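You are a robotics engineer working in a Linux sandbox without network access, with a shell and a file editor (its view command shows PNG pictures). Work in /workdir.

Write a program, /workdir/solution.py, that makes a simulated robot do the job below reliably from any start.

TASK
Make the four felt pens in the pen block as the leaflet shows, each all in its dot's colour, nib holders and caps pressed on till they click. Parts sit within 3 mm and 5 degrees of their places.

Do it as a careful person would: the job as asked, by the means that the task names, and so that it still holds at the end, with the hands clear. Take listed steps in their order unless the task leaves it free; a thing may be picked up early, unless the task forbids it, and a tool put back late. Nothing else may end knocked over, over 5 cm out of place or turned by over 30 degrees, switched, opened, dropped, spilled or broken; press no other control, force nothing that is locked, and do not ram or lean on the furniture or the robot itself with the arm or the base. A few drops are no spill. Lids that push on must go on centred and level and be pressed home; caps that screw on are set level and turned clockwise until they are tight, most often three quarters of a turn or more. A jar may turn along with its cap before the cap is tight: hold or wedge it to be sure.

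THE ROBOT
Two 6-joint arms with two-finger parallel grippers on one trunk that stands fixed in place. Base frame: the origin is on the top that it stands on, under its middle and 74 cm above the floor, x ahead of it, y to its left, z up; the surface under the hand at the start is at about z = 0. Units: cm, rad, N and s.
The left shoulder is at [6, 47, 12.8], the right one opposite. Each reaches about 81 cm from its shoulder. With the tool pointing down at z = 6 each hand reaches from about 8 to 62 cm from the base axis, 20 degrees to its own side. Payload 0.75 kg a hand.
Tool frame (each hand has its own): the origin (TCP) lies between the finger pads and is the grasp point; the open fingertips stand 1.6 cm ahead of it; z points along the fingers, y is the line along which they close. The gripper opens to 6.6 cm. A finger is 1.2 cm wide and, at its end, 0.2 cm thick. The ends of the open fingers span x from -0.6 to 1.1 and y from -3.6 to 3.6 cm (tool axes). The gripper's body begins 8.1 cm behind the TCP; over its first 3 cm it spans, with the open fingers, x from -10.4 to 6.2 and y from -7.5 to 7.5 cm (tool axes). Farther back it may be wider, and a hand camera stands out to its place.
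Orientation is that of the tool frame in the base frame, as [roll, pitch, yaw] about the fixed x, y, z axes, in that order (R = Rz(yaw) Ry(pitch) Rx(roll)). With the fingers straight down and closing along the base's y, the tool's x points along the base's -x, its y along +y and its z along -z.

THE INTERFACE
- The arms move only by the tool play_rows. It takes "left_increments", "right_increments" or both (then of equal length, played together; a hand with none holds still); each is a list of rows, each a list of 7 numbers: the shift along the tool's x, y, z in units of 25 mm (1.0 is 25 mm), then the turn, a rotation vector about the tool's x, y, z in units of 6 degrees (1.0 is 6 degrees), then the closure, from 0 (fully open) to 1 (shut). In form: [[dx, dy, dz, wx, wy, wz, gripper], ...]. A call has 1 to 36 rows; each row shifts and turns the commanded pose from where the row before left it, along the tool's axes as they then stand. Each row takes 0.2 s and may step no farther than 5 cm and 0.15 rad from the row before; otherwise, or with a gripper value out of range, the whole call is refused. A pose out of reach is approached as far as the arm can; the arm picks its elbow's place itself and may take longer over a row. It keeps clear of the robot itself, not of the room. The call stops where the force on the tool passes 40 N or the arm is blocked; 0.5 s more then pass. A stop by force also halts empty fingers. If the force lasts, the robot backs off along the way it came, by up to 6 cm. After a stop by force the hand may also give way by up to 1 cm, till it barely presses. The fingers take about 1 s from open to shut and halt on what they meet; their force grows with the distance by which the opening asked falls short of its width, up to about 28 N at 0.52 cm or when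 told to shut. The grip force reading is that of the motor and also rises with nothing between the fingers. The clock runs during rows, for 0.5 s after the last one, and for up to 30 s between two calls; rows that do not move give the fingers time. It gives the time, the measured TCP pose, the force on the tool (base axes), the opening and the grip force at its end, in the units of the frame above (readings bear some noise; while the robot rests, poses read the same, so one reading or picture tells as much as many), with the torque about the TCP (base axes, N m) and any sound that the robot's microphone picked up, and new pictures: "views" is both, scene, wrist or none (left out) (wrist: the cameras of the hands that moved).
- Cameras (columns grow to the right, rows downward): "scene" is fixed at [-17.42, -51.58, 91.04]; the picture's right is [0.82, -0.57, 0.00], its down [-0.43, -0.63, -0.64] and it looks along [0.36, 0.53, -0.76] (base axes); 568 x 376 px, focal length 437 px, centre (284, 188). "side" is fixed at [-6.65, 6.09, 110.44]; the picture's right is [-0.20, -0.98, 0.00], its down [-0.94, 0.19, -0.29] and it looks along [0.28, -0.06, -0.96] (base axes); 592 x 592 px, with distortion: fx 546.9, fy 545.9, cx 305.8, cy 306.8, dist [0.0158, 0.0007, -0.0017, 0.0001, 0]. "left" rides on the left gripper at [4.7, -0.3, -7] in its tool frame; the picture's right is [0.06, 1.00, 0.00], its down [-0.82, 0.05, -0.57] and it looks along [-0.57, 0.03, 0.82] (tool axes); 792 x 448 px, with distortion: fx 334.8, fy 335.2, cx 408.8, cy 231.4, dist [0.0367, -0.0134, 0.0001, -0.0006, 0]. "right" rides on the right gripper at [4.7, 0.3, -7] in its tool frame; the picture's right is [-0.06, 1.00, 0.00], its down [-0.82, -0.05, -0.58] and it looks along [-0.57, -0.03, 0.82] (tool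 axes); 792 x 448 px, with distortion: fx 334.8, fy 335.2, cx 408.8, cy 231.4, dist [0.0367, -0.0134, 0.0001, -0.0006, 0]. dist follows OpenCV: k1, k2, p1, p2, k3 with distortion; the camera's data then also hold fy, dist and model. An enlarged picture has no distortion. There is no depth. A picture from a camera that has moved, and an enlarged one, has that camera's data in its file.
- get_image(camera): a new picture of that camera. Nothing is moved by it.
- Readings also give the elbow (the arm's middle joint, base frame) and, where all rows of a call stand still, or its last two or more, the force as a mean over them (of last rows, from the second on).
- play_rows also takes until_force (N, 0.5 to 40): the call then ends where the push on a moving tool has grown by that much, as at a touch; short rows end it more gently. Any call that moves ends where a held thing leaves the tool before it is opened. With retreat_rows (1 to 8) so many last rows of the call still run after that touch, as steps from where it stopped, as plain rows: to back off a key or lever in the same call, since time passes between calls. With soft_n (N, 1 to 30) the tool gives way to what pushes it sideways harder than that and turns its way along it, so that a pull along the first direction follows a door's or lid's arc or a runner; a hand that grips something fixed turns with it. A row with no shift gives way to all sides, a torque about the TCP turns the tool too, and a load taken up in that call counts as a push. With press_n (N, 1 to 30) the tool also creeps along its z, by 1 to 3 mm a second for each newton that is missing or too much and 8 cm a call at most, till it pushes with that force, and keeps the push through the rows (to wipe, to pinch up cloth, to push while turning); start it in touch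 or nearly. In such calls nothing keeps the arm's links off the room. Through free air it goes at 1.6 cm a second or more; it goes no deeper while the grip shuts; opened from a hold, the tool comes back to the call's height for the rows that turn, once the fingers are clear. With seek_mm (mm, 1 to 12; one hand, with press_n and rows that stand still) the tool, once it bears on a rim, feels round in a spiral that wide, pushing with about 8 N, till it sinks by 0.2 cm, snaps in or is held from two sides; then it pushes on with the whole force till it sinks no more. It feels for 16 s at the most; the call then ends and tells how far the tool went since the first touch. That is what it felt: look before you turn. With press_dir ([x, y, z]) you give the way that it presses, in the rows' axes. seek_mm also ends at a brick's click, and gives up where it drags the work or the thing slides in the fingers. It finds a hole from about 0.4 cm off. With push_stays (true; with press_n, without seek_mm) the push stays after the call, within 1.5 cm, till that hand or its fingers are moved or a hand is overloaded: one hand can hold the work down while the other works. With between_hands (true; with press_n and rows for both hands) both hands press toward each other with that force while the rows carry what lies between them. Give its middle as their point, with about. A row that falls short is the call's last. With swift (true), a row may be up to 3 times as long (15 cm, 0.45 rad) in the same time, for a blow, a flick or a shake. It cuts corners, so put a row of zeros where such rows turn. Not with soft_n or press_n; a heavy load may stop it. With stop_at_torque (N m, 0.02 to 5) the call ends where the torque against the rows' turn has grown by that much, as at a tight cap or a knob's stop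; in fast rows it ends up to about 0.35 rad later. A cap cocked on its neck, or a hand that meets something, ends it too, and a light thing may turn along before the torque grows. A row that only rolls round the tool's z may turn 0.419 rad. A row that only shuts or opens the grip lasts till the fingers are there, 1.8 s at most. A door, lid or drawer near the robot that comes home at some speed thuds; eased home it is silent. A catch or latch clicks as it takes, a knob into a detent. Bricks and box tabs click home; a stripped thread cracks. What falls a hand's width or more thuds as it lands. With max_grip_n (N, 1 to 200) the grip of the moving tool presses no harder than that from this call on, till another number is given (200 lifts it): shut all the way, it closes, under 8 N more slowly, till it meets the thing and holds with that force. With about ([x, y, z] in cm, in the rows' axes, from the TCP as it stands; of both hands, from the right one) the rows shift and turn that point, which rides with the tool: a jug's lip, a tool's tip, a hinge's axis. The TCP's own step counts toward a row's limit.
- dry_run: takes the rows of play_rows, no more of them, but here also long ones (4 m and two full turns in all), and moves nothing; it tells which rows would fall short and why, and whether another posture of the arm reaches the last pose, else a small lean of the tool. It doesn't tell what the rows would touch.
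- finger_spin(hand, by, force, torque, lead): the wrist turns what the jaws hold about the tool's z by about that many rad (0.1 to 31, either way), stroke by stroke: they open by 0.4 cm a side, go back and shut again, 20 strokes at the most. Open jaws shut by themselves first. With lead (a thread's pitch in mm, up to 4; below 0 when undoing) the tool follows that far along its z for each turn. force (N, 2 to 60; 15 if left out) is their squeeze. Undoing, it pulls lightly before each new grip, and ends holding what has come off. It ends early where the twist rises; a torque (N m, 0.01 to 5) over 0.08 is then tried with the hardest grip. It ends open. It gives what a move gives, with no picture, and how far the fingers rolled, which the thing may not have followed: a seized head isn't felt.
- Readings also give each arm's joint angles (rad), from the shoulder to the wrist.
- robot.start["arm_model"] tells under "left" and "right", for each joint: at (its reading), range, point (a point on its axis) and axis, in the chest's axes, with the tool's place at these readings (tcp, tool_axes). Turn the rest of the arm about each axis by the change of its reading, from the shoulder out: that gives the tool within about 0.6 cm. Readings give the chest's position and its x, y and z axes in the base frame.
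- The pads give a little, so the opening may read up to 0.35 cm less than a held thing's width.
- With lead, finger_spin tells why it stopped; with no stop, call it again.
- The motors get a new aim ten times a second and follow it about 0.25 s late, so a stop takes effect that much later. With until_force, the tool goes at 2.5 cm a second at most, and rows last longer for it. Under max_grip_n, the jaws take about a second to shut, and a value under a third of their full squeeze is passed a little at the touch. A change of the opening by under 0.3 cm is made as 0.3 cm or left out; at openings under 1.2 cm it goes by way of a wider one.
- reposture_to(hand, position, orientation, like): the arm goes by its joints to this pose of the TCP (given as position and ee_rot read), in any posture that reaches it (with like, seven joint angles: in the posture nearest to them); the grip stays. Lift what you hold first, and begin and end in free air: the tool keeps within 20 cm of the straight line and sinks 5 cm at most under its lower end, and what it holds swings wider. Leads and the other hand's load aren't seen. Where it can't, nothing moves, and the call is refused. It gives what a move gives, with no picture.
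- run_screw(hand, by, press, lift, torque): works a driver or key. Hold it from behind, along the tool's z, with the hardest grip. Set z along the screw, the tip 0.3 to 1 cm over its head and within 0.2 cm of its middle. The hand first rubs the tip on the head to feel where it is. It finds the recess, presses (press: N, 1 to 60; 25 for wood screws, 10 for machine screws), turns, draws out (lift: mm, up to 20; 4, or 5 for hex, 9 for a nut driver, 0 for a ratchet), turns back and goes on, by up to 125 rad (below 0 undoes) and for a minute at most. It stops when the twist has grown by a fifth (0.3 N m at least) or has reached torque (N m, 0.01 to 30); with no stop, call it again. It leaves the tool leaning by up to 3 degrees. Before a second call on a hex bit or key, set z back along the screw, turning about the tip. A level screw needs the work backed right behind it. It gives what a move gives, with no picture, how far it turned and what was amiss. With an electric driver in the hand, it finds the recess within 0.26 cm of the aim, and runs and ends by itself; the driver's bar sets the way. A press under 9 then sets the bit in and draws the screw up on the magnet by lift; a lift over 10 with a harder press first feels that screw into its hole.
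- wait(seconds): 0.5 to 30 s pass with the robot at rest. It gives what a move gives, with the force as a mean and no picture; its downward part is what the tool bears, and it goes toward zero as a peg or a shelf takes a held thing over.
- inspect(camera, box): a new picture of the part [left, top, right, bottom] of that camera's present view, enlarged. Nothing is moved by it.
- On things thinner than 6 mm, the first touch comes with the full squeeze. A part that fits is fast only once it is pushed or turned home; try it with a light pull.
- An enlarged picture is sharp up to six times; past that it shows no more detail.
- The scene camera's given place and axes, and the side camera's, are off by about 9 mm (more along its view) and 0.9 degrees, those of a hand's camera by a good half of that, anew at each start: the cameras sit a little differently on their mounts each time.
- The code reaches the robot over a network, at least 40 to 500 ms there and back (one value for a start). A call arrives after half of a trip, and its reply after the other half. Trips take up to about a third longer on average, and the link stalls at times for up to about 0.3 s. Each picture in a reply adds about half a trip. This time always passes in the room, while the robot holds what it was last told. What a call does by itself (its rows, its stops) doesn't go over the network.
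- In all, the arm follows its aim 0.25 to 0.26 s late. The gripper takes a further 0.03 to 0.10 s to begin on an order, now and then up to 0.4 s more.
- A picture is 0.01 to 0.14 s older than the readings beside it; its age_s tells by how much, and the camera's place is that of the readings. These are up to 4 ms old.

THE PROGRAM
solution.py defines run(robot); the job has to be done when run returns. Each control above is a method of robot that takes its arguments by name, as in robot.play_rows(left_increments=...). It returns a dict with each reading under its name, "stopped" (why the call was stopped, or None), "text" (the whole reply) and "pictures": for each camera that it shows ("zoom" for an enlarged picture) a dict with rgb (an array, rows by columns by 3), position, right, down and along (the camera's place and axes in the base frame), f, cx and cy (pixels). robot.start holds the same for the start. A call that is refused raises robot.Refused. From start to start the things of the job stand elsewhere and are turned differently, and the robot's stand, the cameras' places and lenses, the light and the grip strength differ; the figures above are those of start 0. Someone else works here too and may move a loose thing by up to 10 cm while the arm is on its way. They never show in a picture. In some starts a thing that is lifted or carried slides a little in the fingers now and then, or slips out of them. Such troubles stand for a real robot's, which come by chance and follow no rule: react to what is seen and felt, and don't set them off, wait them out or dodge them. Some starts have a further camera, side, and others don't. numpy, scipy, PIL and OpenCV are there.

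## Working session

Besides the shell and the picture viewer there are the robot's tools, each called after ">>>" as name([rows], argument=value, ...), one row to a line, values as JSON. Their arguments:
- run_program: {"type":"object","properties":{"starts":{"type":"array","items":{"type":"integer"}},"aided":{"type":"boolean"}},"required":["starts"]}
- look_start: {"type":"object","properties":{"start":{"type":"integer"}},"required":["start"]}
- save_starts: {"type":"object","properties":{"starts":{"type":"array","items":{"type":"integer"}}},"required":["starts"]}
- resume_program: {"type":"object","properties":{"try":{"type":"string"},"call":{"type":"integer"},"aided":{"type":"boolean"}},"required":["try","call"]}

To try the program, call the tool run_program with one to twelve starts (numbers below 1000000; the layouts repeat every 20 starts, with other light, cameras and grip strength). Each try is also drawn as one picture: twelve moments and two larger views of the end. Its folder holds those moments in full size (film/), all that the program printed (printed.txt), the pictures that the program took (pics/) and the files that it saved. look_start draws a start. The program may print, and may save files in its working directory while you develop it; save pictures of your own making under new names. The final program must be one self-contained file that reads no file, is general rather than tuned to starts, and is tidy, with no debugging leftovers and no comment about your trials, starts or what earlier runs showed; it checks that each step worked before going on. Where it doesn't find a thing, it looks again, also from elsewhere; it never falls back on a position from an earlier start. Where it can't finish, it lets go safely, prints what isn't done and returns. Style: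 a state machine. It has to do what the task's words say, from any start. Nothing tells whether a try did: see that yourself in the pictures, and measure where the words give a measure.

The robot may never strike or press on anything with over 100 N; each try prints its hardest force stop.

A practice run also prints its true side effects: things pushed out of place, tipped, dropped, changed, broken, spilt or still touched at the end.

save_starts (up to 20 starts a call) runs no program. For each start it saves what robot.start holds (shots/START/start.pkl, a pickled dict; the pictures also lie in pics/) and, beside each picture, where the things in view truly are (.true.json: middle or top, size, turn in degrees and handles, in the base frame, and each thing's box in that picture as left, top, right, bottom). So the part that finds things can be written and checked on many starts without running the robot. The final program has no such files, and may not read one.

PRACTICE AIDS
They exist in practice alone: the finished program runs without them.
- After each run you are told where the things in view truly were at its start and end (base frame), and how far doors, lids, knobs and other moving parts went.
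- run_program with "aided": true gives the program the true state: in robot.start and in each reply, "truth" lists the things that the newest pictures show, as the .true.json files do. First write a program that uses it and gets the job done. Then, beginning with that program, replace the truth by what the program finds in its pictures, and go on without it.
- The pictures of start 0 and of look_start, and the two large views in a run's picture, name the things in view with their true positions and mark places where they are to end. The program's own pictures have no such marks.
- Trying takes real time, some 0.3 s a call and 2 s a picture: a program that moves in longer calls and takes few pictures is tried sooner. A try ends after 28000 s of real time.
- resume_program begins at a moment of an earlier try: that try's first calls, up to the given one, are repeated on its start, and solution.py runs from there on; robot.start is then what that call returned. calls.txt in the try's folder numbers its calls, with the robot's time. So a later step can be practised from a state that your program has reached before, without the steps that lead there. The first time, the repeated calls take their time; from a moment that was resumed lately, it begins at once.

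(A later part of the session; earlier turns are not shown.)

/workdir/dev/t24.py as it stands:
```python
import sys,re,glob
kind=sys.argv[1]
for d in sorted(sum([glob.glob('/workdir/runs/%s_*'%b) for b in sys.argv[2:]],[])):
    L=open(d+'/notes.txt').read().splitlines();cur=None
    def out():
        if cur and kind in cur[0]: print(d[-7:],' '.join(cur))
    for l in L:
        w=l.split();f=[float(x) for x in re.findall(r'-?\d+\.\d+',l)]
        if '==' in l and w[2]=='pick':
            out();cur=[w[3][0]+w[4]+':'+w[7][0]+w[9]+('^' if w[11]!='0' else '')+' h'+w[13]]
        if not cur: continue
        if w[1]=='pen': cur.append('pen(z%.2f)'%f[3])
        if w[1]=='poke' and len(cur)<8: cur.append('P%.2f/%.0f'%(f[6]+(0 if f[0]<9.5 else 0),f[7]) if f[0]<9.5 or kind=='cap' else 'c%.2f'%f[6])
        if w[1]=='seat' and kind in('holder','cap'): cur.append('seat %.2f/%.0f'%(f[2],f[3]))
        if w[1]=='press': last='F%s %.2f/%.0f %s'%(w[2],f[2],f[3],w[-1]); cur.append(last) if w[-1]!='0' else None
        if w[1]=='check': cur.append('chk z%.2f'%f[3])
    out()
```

View /tmp/ov.png

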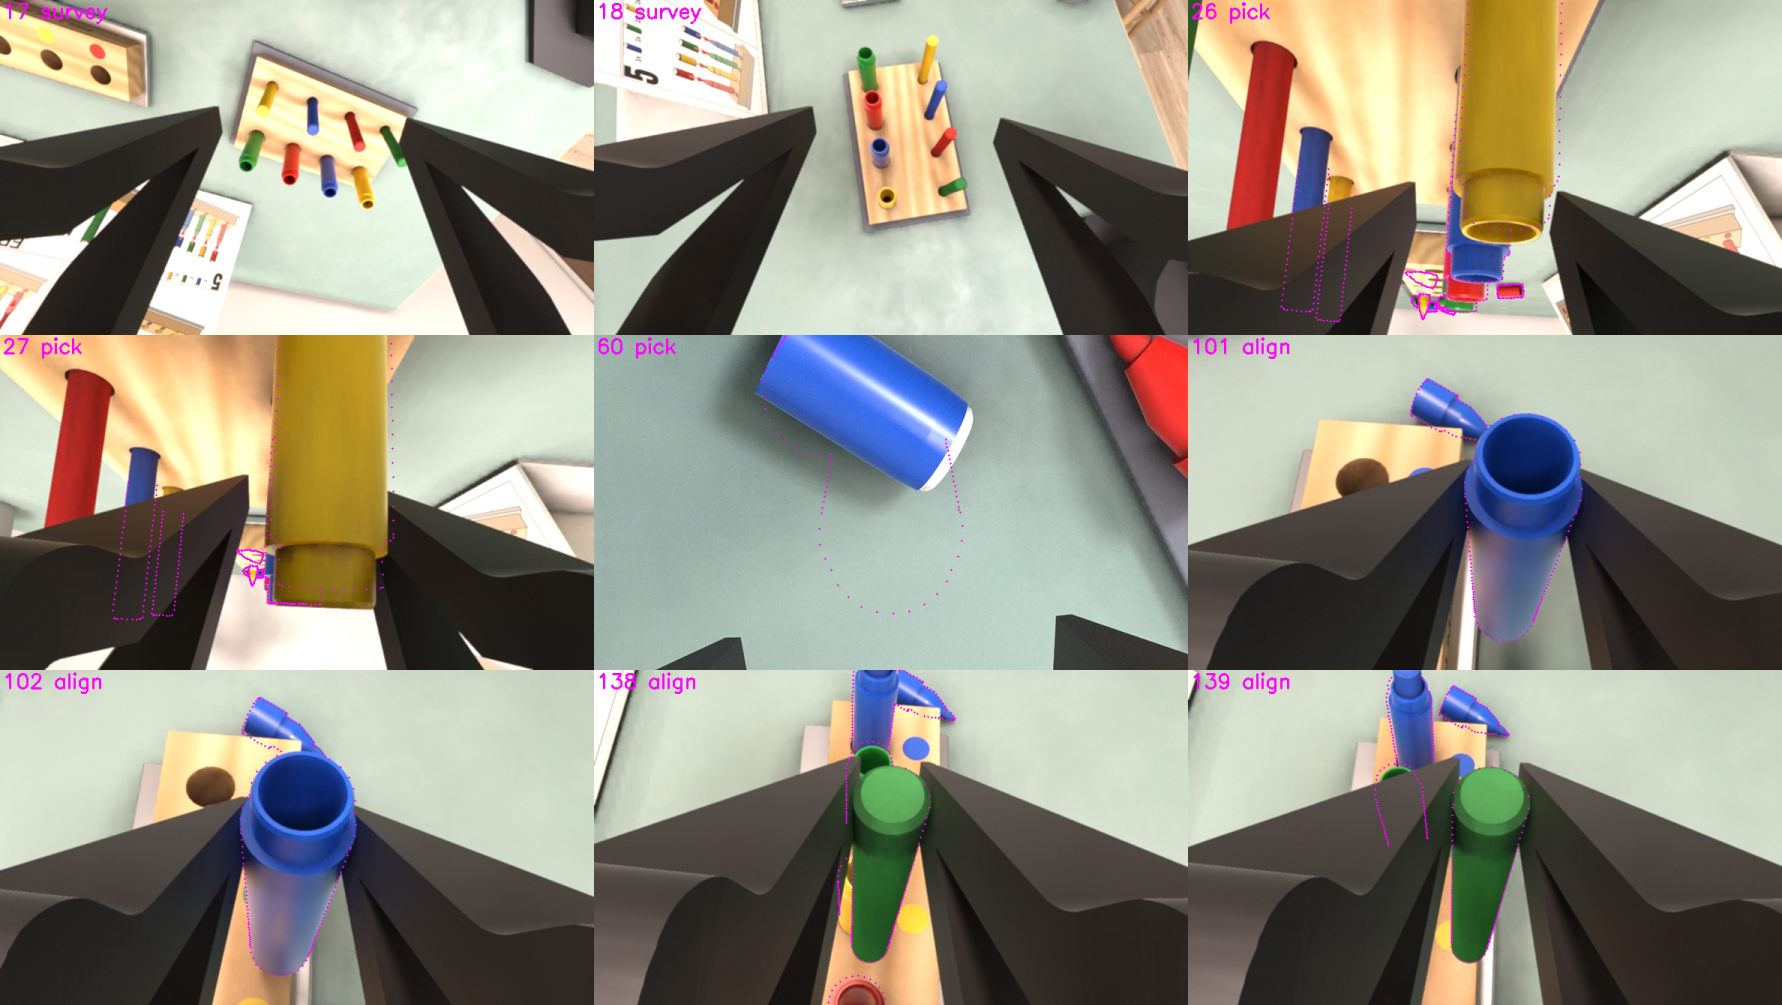

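```bash
cd /workdir/dev; sed -n '/pick yellow holder/,/pick green holder/p' ../runs/019_start50/notes.txt | cut -c1-130 | grep -v -E "lookouts|ways"; python3 t24.py holder 019
```

```text
v73 == pick yellow holder cpu 56 right lean 55 roll 3 h 1.1
v75 pick 0.75 0.75 [0.03 0.05 0.02] [ 0.11  0.98 -0.19]
v75 settled [-0.03 -0.03 -0.03] 2.00
v76 held 0.73 1 [-0.02  0.02  0.01  0.01 -0.01]
v77 held 0.74 1 [ 0.01  0.00  0.00  0.00 -0.00]
v77 pen 0.60 [-0.00 -0.02 -0.04] [ 0.01 -0.00  1.00]
v78 held 0.73 1 [-0.01 -0.01 -0.02 -0.00  0.00]
v78 poke 10.15 [-0.02 -0.01  0.47] [ 0.12  0.02 -0.71] 0.90
v78 poke 8.90 [-0.03  0.04  0.59] [0.10 0.20 0.03] 7.60
v79 held 0.74 1 [-0.01  0.00  0.02  0.00 -0.00]
v79 poke 8.90 [0.03 0.05 0.56] [0.19 0.29 0.07] 7.10
v80 held 0.72 1 [ 0.01  0.01 -0.01  0.00 -0.00]
v80 poke 8.90 [ 0.20 -0.00  0.62] [0.19 0.29 0.07] 7.90
v81 held 0.73 1 [ 0.00 -0.00 -0.02 -0.00  0.00]
v81 poke 8.90 [0.12 0.09 0.45] [0.18 0.40 0.11] 8.00
v82 held 0.73 1 [-0.02  0.00  0.01  0.00  0.01]
v82 poke 8.90 [-0.13  0.10  0.39] [0.04 0.33 0.04] 8.10
v83 held 0.73 1 [-0.01  0.00 -0.01 -0.00  0.03]
v83 poke 8.90 [-0.15 -0.03  0.44] [-0.11  0.08 -0.24] 5.60
v83 seat [0.00 0.11 0.52] 3.60 0
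v83 press 6 [0.09 0.23 0.47] 9.30 0
v83 press 10 [0.02 0.14 0.25] 12.50 0
v83 heard: snap
v83 press 14 [ 0.00  0.08 -0.10] 13.40 1
v84 check 0.67 [ 0.05  0.06 -0.07] [-0.00  0.01  1.00]
v84 == pick red holder cpu 105 left lean 78 roll 3 h 1.1
v86 pick 0.97 0.70 [-0.23  0.03  0.06] [ 0.95  0.23 -0.20]
v86 settled [-0.08 -0.05  0.07] 2.10
v87 held 0.68 1 [-0.01  0.01  0.01 -0.01 -0.01]
v88 held 0.69 1 [ 0.02 -0.01 -0.04 -0.00  0.01]
v88 pen 0.48 [-0.01  0.14 -0.01] [ 0.00 -0.01  1.00]
v89 held 0.69 1 [-0.00  0.00  0.01 -0.00 -0.00]
v89 poke 10.15 [-0.03  0.07  0.40] [ 0.00  0.01 -0.81] 1.80
v89 poke 8.90 [ 0.06 -0.00  0.50] [ 0.21 -0.26 -0.12] 8.90
v90 held 0.68 1 [-0.00 -0.00 -0.01 -0.00  0.00]
v90 poke 8.90 [ 0.04 -0.01  0.48] [ 0.10 -0.17 -0.36] 6.30
v90 seat [ 0.09 -0.16  0.43] 5.10 0
v90 press 6 [ 0.11 -0.15  0.30] 9.70 0
v90 press 10 [ 0.03 -0.08  0.16] 11.20 0
v90 heard: snap
v90 press 14 [ 0.07 -0.08 -0.24] 14.70 1
v91 check 0.81 [-0.01 -0.11 -0.16] [-0.00  0.00  1.00]
v91 == pick blue holder cpu 137 right lean 120 roll 3 h 1.1
v93 pick 0.98 0.54 [ 0.09 -0.03  0.06] [-0.98  0.03 -0.21]
v93 settled [-0.03  0.05 -0.06] 2.70
v93 == lay_down blue holder cpu 138 
v94 held 0.53 4 [ 0.13  0.01  0.02  0.01 -0.02]
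v94 == pick blue holder cpu 141 left lean 45 roll 3 h 1.5
v96 pick 0.74 0.73 [-0.00 -0.05 -0.02] [ 0.00  0.98 -0.19]
v96 settled [ 0.02  0.08 -0.06] 1.00
v97 held 0.69 1 [-0.02  0.02 -0.02  0.01  0.00]
v98 held 0.66 1 [-0.00 -0.00  0.02 -0.00 -0.00]
v98 pen 0.67 [-0.06  0.10 -0.00] [0.01 0.01 1.00]
v99 held 0.69 1 [-0.00  0.01 -0.01  0.00  0.00]
v99 poke 10.15 [ 0.03 -0.06  0.54] [-0.01  0.05 -0.87] 1.40
v99 poke 8.90 [0.01 0.05 0.42] [-0.00 -0.18 -0.04] 5.00
v100 held 0.69 1 [ 0.01  0.00 -0.00  0.00 -0.00]
v100 poke 8.90 [-0.00 -0.04  0.67] [ 0.01 -0.28 -0.03] 6.70
v101 held 0.68 1 [-0.00 -0.00 -0.01 -0.00  0.00]
v101 poke 8.90 [ 0.12 -0.03  0.51] [ 0.16 -0.23 -0.04] 5.00
v102 held 0.70 1 [ 0.00 -0.00  0.01 -0.00 -0.00]
v102 poke 8.90 [0.03 0.18 0.50] [ 0.14 -0.06 -0.05] 6.10
v103 held 0.66 1 [ 0.00 -0.00  0.01 -0.00 -0.00]
v103 poke 8.90 [-0.11  0.16  0.55] [-0.01 -0.08 -0.03] 5.90
v104 held 0.65 1 [0.00 0.01 0.00 0.00 0.00]
v104 poke 8.90 [-0.11 -0.03  0.47] [-0.07 -0.22 -0.01] 6.40
v105 held 0.68 1 [-0.00 -0.01 -0.00 -0.00  0.00]
v105 poke 8.90 [-0.07 -0.09  0.47] [-0.02 -0.29 -0.24] 5.90
v105 seat [ 0.06 -0.11  0.50] 4.50 0
v105 press 6 [ 0.14 -0.14  0.35] 10.00 0
v105 press 10 [ 0.11 -0.10  0.25] 12.30 0
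v105 heard: snap
v105 press 14 [ 0.09 -0.04 -0.16] 14.40 1
v106 check 0.80 [ 0.11  0.03 -0.06] [-0.00  0.00  1.00]
v106 == pick green holder cpu 161 right lean 78 roll 3 h 0.8
start37 rholder:r55^ h1.1 pen(z-0.03) c-0.81 P-0.29/7 seat 0.49/5 F14 -0.13/14 1 chk z-0.09
start37 yholder:r15^ h1.1 pen(z-0.01) c-0.89 P-0.28/8 seat 0.45/9 F10 -0.11/15 1 chk z-0.07
start37 bholder:r120^ h0.8
start37 bholder:r45^ h1.1 pen(z-0.04) c-0.76 P-0.30/9 seat 0.44/10 F10 -0.06/10 1 chk z-0.04
start37 gholder:r135^ h0.8
start37 gholder:l45^ h1.1 pen(z-0.02) c-0.83 P-0.22/5 seat 0.55/6 F18 -0.09/17 1 chk z-0.11
start38 rholder:r55^ h1.1 pen(z-0.06) c-0.68 P-0.32/5 seat 0.48/5 F14 -0.17/15 1 chk z-0.09
start38 yholder:r0 h1.1 pen(z-0.02) c-0.90 P-0.45/11 seat 0.34/7 F14 -0.14/14 1 chk z-0.08
start38 gholder:r78^ h1.1 pen(z-0.05) c-0.81 P-0.35/6 seat 0.42/5 F14 -0.20/14 1 chk z-0.14
start38 bholder:r65^ h0.8 pen(z-0.08) c-0.83 P-0.34/7 seat 0.41/6 F14 -0.19/15 1 chk z-0.13
start39 bholder:r55^ h0.8 pen(z-0.05) c-0.75 P-0.31/9 seat 0.47/9 F10 -0.10/11 1 chk z-0.01
start39 rholder:r105^ h1.1
start39 rholder:l55^ h0.8 pen(z-0.06) c-0.78 P-0.25/5 seat 0.51/3 F14 -0.20/13 1 chk z-0.18
start39 yholder:r90^ h1.1
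start39 yholder:r45^ h0.8 pen(z-0.04) c-0.79 P-0.25/8 seat 0.50/8 F14 -0.08/14 1 chk z-0.03
start39 gholder:r65^ h0.8 pen(z0.01) c-0.78 P-0.35/8 seat 0.41/6 F14 -0.16/15 1 chk z-0.09
start50 yholder:r55^ h1.1 pen(z-0.04) c-0.71 P0.03/8 P0.07/7 P0.07/8 P0.11/8 P0.04/8 seat 0.52/4 F14 -0.10/13 1 chk z-0.07
start50 rholder:l78^ h1.1 pen(z-0.01) c-0.81 P-0.12/9 P-0.36/6 seat 0.43/5 F14 -0.24/15 1 chk z-0.16
start50 bholder:r120^ h1.1
start50 bholder:l45^ h1.5 pen(z-0.00) c-0.87 P-0.04/5 P-0.03/7 P-0.04/5 P-0.05/6 P-0.03/6 seat 0.50/4 F14 -0.16/14 1 chk z-0.06
start50 gholder:r78^ h0.8 pen(z-0.02) c-0.79 P-0.30/7 seat 0.49/6 F18 -0.15/18 1 chk z-0.08
start51 rholder:r55^ h1.1 pen(z-0.04) c-0.73 P-0.31/6 seat 0.48/8 F14 -0.19/15 1 chk z-0.10
start51 yholder:r65^ h1.5 pen(z-0.04) c-0.83 P-0.35/6 seat 0.42/7 F18 -0.20/19 1 chk z-0.06
start51 gholder:r65^ h0.8 pen(z-0.04) c-0.75 P-0.29/6 seat 0.44/7 F14 -0.15/15 1 chk z-0.12
start51 bholder:r45^ h1.1 pen(z-0.06) c-0.84 P-0.29/8 seat 0.37/10 F10 -0.05/11 1 chk z-0.02
start56 rholder:r55 h1.1 pen(z-0.03) c-0.89 P-0.16/6 seat 0.62/6 F14 -0.02/16 1 chk z-0.02
start56 yholder:r45^ h0.8 pen(z-0.02) c-0.88 P-0.24/5 seat 0.48/7 F14 -0.16/14 1 chk z-0.08
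start56 gholder:r15^ h1.1 pen(z-0.02) c-0.80 P0.05/9 P-0.29/8 seat 0.50/10 F14 -0.09/14 1 chk z-0.04
start56 bholder:r45^ h1.1 pen(z-0.03) c-0.84 P-0.40/8 seat 0.37/9 F14 -0.19/18 1 chk z-0.16
```

```bash
cd /workdir; wc -l src/*.py; cat src/a_head.py src/b_arm.py
```

```text
   111 src/a_head.py
   282 src/b_arm.py
   302 src/c_view.py
   355 src/d_parts.py
   111 src/e2_room.py
   113 src/e_world.py
    71 src/f_plan.py
   192 src/g_cell.py
   514 src/h_job.py
    35 src/p_probe.py
    45 src/z_debug.py
  2131 total
"""Assemble four felt pens in the pen block with two arms and their hand cameras.

Both arms first calibrate themselves on the block's dots and holes and survey the table.
A state machine then takes the parts in the leaflet's order (barrels, ink cores, nib
holders, caps). Every part is measured before it is gripped, again in the fingers, and
once more where it was put. Lengths are in cm and angles in rad; poses are 4 x 4 matrices.
"""
import itertools
import re
from collections import Counter
from contextlib import suppress

import cv2
import numpy as np
from scipy.optimize import least_squares
from scipy.spatial.transform import Rotation

UP = np.array([0.0, 0.0, 1.0])
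COLOURS = ("red", "yellow", "green", "blue")
LONG, SHORT = ("barrel", "core"), ("holder", "cap")
KINDS = LONG + SHORT

BLOCK_TOP = 4.0
HOLE_PITCH = 4.8
HOLE_RADIUS = 1.05
DOT_RADIUS = 0.75
DOT_OFFSET = 2.5
BOARD_TOP = 0.8
RACK_TOP = 3.2
PEG_TOP = 2.0
LEAFLET_LEAN = 0.35


class Setback(Exception):
    """A step did not work out; the state machine takes stock and tries again."""


# ---------------------------------------------------------------- geometry

def unit(v):
    return v / np.maximum(np.linalg.norm(v, axis=-1, keepdims=True), 1e-12)


def length(v):
    return np.linalg.norm(v, axis=-1)


def turn(axis, angle):
    """Rotation matrices about a coordinate axis."""
    angle = np.asarray(angle, float)
    matrix = np.zeros(angle.shape + (3, 3))
    i, j = (axis + 1) % 3, (axis + 2) % 3
    matrix[..., axis, axis] = 1
    matrix[..., i, i] = matrix[..., j, j] = np.cos(angle)
    matrix[..., j, i] = np.sin(angle)
    matrix[..., i, j] = -np.sin(angle)
    return matrix


def from_rotvec(v):
    return Rotation.from_rotvec(v).as_matrix()


def to_rotvec(matrix):
    return Rotation.from_matrix(matrix).as_rotvec()


def frame(rotation=np.eye(3), origin=np.zeros(3)):
    origin = np.asarray(origin, float)
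    pose = np.zeros(np.broadcast_shapes(rotation.shape[:-2], origin.shape[:-1]) + (4, 4))
    pose[..., :3, :3], pose[..., :3, 3], pose[..., 3, 3] = rotation, origin, 1
    return pose


def inverse(pose):
    back = np.swapaxes(pose[..., :3, :3], -1, -2)
    return frame(back, -(back @ pose[..., :3, 3:])[..., 0])


def apply(pose, points):
    """Carry points (3 or n x 3) through one pose or a stack of them."""
    points = np.asarray(points, float)
    origin = pose[..., :3, 3] if points.ndim == 1 else pose[..., None, :3, 3]
    return points @ np.swapaxes(pose[..., :3, :3], -1, -2) + origin


def shifted(pose, shift):
    return frame(pose[..., :3, :3], pose[..., :3, 3] + shift)


def twist(start, end):
    """Shift and rotation vector, in base axes, that lead from one pose to another."""
    rotation = end[..., :3, :3] @ np.swapaxes(start[..., :3, :3], -1, -2)
    return np.concatenate([end[..., :3, 3] - start[..., :3, 3], to_rotvec(rotation)], -1)


def grid(*values):
    """All combinations of the given values, as one flat array for each."""
    return [axis.ravel() for axis in np.meshgrid(*values, indexing="ij")]


def circle(count):
    """Evenly spread level unit vectors."""
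    return turn(2, np.arange(count) * 2 * np.pi / count)[..., 0]


def hand_rotation(heading, lean, roll):
    """Fingers down, then leaning toward a heading; without roll the camera is underneath."""
    return turn(2, heading) @ turn(1, np.pi - lean) @ turn(2, roll)


# ---------------------------------------------------------------- arms

UPPER_ARM = np.array([5.955, 0.0, 30.0])
FOREARM = 30.0
HAND = 19.98
FLANGE = np.array([[0.0, 0, 1], [0, 1, 0], [-1, 0, 0]])
FULL_OPENING = 6.59
TIP = 1.6
GRIP_DEPTH = 1.0
TOUCH = 9.0
JOINT_LOW = np.array([-1.5, -1.5, 0.56, -2.4, 0.25, -2.97])
JOINT_HIGH = np.array([1.32, 1.15, 2.85, 2.4, 2.1, 2.97])
ELBOW_SWING = 12.5
JOINT_STIFFNESS = np.array([150.0, 310, 500, 60, 150, 10])
FOLDED = np.array([-0.4, 1.5])
PARKED = np.array([0.0, -0.55, 1.7, 0.0, 1.9, 0.0])


def links(q):
    """Elbow, wrist and tool pose relative to the shoulder."""
    waist = turn(2, q[..., 0])
    elbow = waist @ turn(1, q[..., 1]) @ UPPER_ARM
    fore = waist @ turn(1, q[..., 1] + q[..., 2] - np.pi / 2)
    wrist = elbow + FOREARM * fore[..., 0]
    tool = fore @ turn(0, q[..., 3]) @ turn(1, q[..., 4]) @ turn(0, q[..., 5]) @ FLANGE
    return elbow, wrist, frame(tool, wrist + HAND * tool[..., 2])


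def joints_for(pose):
    """Joint angles for a tool pose relative to the shoulder; out of reach the elbow is straight."""
    wrist = pose[..., :3, 3] - HAND * pose[..., :3, 2]
    span, upper = length(wrist), length(UPPER_ARM)
    lift = np.arccos(np.clip((upper**2 + span**2 - FOREARM**2) / (2 * upper * span), -1, 1))
    bend = np.arccos(np.clip((span**2 - upper**2 - FOREARM**2) / (2 * upper * FOREARM), -1, 1))
    waist = np.arctan2(wrist[..., 1], wrist[..., 0])
    slope = np.arccos(wrist[..., 2] / span) - lift
    crank = np.arctan2(UPPER_ARM[0], UPPER_ARM[2])
    fore = turn(2, waist) @ turn(1, slope + bend - np.pi / 2)
    m = np.swapaxes(fore, -1, -2) @ pose[..., :3, :3] @ FLANGE.T
    return np.stack([waist, slope - crank, bend + crank,
                     np.arctan2(m[..., 1, 0], -m[..., 2, 0]),
                     np.arccos(np.clip(m[..., 0, 0], -1, 1)),
                     np.arctan2(m[..., 0, 1], m[..., 0, 2])], -1)


def jacobian(q):
    """Tool twist for each joint's turn, one row for each joint."""
    return twist(links(q)[2], links(q + 1e-5 * np.eye(6))[2]) / 1e-5


def give(q):
    """How far each joint yields for each newton with which the fingertips push down."""
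    _, _, tools = links(q + 1e-5 * np.eye(7, 6, -1))
    heights = apply(tools, [0, 0, GRIP_DEPTH])[:, 2]
    return (heights[0] - heights[1:]) / 1e-3 / JOINT_STIFFNESS


def gravity_load(q):
    """Rough torque of the arm's own weight on each joint, N m."""
    elbow, wrist, tool = links(q[..., None, :] + 1e-4 * np.eye(7, 6, -1))
    hand = apply(tool, [-1.0, 0.0, -11.5])
    energy = 0.0981 * (0.9 * elbow[..., 2] + 0.6 * wrist[..., 2] + 0.95 * hand[..., 2])
    return (energy[..., :1] - energy[..., 1:]) / 1e-4


class Lag:
    """Learns how far each joint stays behind its command: sag, and a band of friction."""

    SAG = np.array([0, 1.8, 2.2, 0, 2, 0]) * 1e-3
    BAND = np.array([2.0, 3.3, 4.0, 2.3, 4.5, 2.3]) * 1e-3
    BAND_PER_LOAD = np.array([0, 1.35, 0.9, 8, 2, 0]) * 1e-3
    SCATTER = np.array([1.6, 2.2, 2.5, 8, 3, 8]) * 1e-3

    def __init__(self):
        self.state = np.zeros((6, 2))
        self.doubt = np.tile(np.diag([5e-3, 1.2e-3]) ** 2, (6, 1, 1))
        self.sense = np.zeros(6)

    def predict(self, q):
        load = gravity_load(q)
        band = self.BAND + self.BAND_PER_LOAD * np.abs(load) + self.state[:, 1]
        return self.SAG * load + self.state[:, 0] - self.sense * np.maximum(band, 0)

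    def learn(self, q, lag, travel):
        """Kalman step for the joints that were asked to move by the given amounts."""
        self.doubt[:, 0, 0] += (4e-3 * travel.sum() + 4e-4) ** 2
        self.doubt[:, 1, 1] += (1e-3 * travel.sum()) ** 2
        surprise = lag - self.predict(q)
        for j in np.flatnonzero(travel):
            seen = np.array([1, -self.sense[j]])
            gain = self.doubt[j] @ seen / (seen @ self.doubt[j] @ seen + self.SCATTER[j] ** 2)
            self.state[j] += gain * surprise[j]
            self.doubt[j] -= np.outer(gain, seen @ self.doubt[j])


class Arm:
    """One arm: its calibration, its latest readings and its moves."""

    def __init__(self, robot, name):
        self.robot, self.name = robot, name
        side = 1 if name == "right" else -1
        self.mirror = np.array([side, 1, 1, side, 1, side])
        start = robot.start
        self.base = frame(origin=np.add(start["chest position"],
                                        start["arm_model"][name]["point"][1]))
        self.lag = Lag()
        self.closure = self.force = 0.0
        self.clicks = 0
        self.fingertips = None
        self.read(start)
        self.aim = self.reading
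        self.lens = {k: start["pictures"][name][k] for k in ("f", "cx", "cy")}
        self.size = start["pictures"][name]["rgb"].shape[1::-1]
        self.given_mount = inverse(self.reading) @ camera_pose(start["pictures"][name])
        self.calibrate(np.zeros(len(CALIBRATION_DOUBT)))

    def calibrate(self, values):
        self.calibration = values
        self.offset, self.flex = values[:6], np.array([0, values[6], values[7], 0, 0, 0])
        self.mount = self.given_mount @ frame(from_rotvec(values[11:14]), values[8:11])

    def true_joints(self, q):
        return q + self.offset + self.flex * gravity_load(q)

    def pose(self, q=None):
        """True tool pose at the given joint readings, or at the present ones."""
        return self.base @ links(self.true_joints(self.q if q is None else q))[2]

    def solve(self, pose):
        """Joint readings at which the tool truly has this pose."""
        q = joints_for(inverse(self.base) @ pose) - self.offset
        return q - self.flex * gravity_load(q)

    def room(self, q):
        """Distance to the nearest limit of the working range; negative outside it."""
        q = q * self.mirror
        swing = ELBOW_SWING / UPPER_ARM[2] + np.sin(q[..., 0]) * np.sin(q[..., 1])
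        return np.minimum(np.minimum(q - JOINT_LOW, JOINT_HIGH - q).min(-1), swing)

    def read(self, reply):
        """Take over a reply; the pose reading sharpens the coarse joint readings."""
        name = self.name
        self.reading = frame(Rotation.from_euler("xyz", reply[name + "_ee_rot"]).as_matrix(),
                             reply[name + "_position"])
        q = np.delete(reply[name + "_joint angles"], 2) * self.mirror
        weight = 1 / np.repeat([0.012, 8e-4], 3)
        rows = np.vstack([(jacobian(q) * weight).T, np.eye(6) / 6e-4])
        misfit = np.r_[twist(self.base @ links(q)[2], self.reading) * weight, np.zeros(6)]
        self.q = q + np.linalg.lstsq(rows, misfit, rcond=None)[0]
        self.opening = reply[name + "_gripper_width"]
        self.load = reply[name + "_wrist_force"][2]
        self.listen(reply)

    def listen(self, reply):
        self.clicks += bool(re.search(r"heard.*(snap|click)", reply.get("text", "")))

    def send(self, aims):
        """Play commanded poses as rows."""
        rows, poses = [], []
        last = self.aim
        for aim in aims:
            step = twist(last, aim)
            count = int(max(length(step[:3]) / 4.8, length(step[3:]) / 0.145)) + 1
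            step /= count
            for _ in range(count):
                back = last[:3, :3].T
                row = np.r_[back @ step[:3] / 2.5, np.degrees(back @ step[3:]) / 6, self.closure]
                last = frame(from_rotvec(step[3:]) @ last[:3, :3], last[:3, 3] + step[:3])
                rows.append(row.tolist())
                poses.append(last)
        for first in range(0, len(rows), 36):
            reply = self.robot.play_rows(**{self.name + "_increments": rows[first:first + 36]})
            self.read(reply)
            self.aim = poses[first:first + 36][-1]
            if reply["stopped"] or "out of reach" in reply["text"]:
                self.aim, self.force = self.reading, 0.0
                self.lag.doubt[:, 0, 0] += 1e-2**2
                raise Setback(f"the {self.name} arm stopped: {reply['stopped'] or 'out of reach'}")

    def follow(self, path, force=None):
        """Run through joint readings, one a row, leading each joint by its lag.

        With a force (N, downward) the command also leads by as much as the joints will yield.
        """
        q, travel, aims = self.q, np.zeros(6), []
        self.lag.sense = np.zeros(6)
        for goal, push in zip(path, np.linspace(self.force, force or 0, len(path) + 1)[1:]):
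            moving = np.abs(goal - q) > 8e-4
            self.lag.sense = np.where(moving, np.sign(goal - q), self.lag.sense)
            travel += np.abs(goal - q) * moving
            q = np.where(moving, goal, q)
            aims.append(goal - self.lag.predict(goal) + push * give(goal))
        self.force = force or 0
        self.send(self.base @ links(np.array(aims + aims[-1:]))[2])
        if force is None and self.load < TOUCH:
            self.lag.learn(self.q, self.q - aims[-1], travel)

    def sweep(self, corners, speed=3.2):
        """Move along straight lines in joint space, easing in and out."""
        path = polyline([self.q] + list(corners), 0.01)
        steps = twist(links(path[:-1])[2], links(path[1:])[2])
        effort = np.max([length(steps[:, :3]) / speed, length(steps[:, 3:]) / 0.135,
                         np.abs(np.diff(path, axis=0)).max(1) / 0.2], 0)
        done = np.r_[0, np.cumsum(effort)]
        marks = eased(done[-1]) * done[-1]
        self.follow(np.stack([np.interp(marks, done, column) for column in path.T], 1))

    def glide(self, goal, speed=1.0, force=None):
        """Move the tool along a straight line to a true pose."""
        start = self.pose()
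        step = twist(start, goal)
        share = eased(max(length(step[:3]) / speed, length(step[3:]) / 0.08))[:, None]
        poses = frame(from_rotvec(share * step[3:]) @ start[:3, :3],
                      start[:3, 3] + share * step[:3])
        path = self.solve(poses)
        if self.room(path).min() < min(self.room(self.q), 0) - 0.06:
            raise Setback(f"the {self.name} arm cannot follow that line")
        self.follow(path, force)

    def settle(self, goal, point, tolerance, tries=6):
        """Glide to a pose and correct until a point of the tool is there, within a box."""
        for _ in range(tries):
            self.glide(goal)
            if self.load > TOUCH:
                self.ease_off()
                break
            if length((apply(goal, point) - apply(self.pose(), point)) / tolerance) < 1:
                break

    def ease_off(self):
        self.follow(np.tile(self.q, (2, 1)), 0)

    def grip(self, opening):
        self.closure = float(np.clip(1 - opening / FULL_OPENING, 0, 1))
        self.send([self.aim])

    def anchor(self):
        """Restate the present pose, so that the robot and this program agree on the command."""
        angles = Rotation.from_matrix(self.aim[:3, :3]).as_euler("xyz")
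        try:
            self.read(self.robot.reposture_to(hand=self.name, position=self.aim[:3, 3].tolist(),
                                              orientation=angles.tolist()))
            self.lag.state[:, 0] = 0
        except self.robot.Refused:
            pass

    def pixels(self, poses, points):
        """Where the hand camera would see points from tool poses, and at what depth."""
        local = apply(inverse(poses @ self.mount), points)
        depth = np.maximum(local[..., 2:], 1.0)
        return self.lens["f"] * local[..., :2] / depth + (self.lens["cx"], self.lens["cy"]), depth

    def look(self, points=None, margin=1.5):
        """A picture from the hand camera, enlarged on the given points if there are any."""
        width, height = self.size
        box = np.array([0, 0, width, height])
        if points is not None:
            pixels, depth = self.pixels(self.pose(), points)
            spare = self.lens["f"] * margin / depth
            low, high = (pixels - spare).min(0), (pixels + spare).max(0)
            half = np.clip(((high - low) / self.size).max(), 0.25, 1) * box[2:] / 2
            middle = np.clip((low + high) / 2, half, self.size - half)
            box = np.r_[middle - half, middle + half]
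        reply = self.robot.inspect(camera=self.name, box=[int(round(v)) for v in box])
        self.listen(reply)
        return View(self, reply["pictures"]["zoom"])


def polyline(corners, spacing):
    pieces = [np.linspace(a, b, int(np.abs(b - a).max() / spacing) + 1, endpoint=False)
              for a, b in zip(corners, corners[1:])]
    return np.vstack(pieces + [corners[-1]])


def eased(steps):
    """Shares of a way, one a row, for a move that takes so many rows at full speed."""
    count = int(steps + 1.9)
    rows = np.arange(count)
    pace = np.minimum(1, np.minimum((rows + 1) / 2, (count - rows) / 2.5))
    return np.cumsum(pace) / pace.sum()
```

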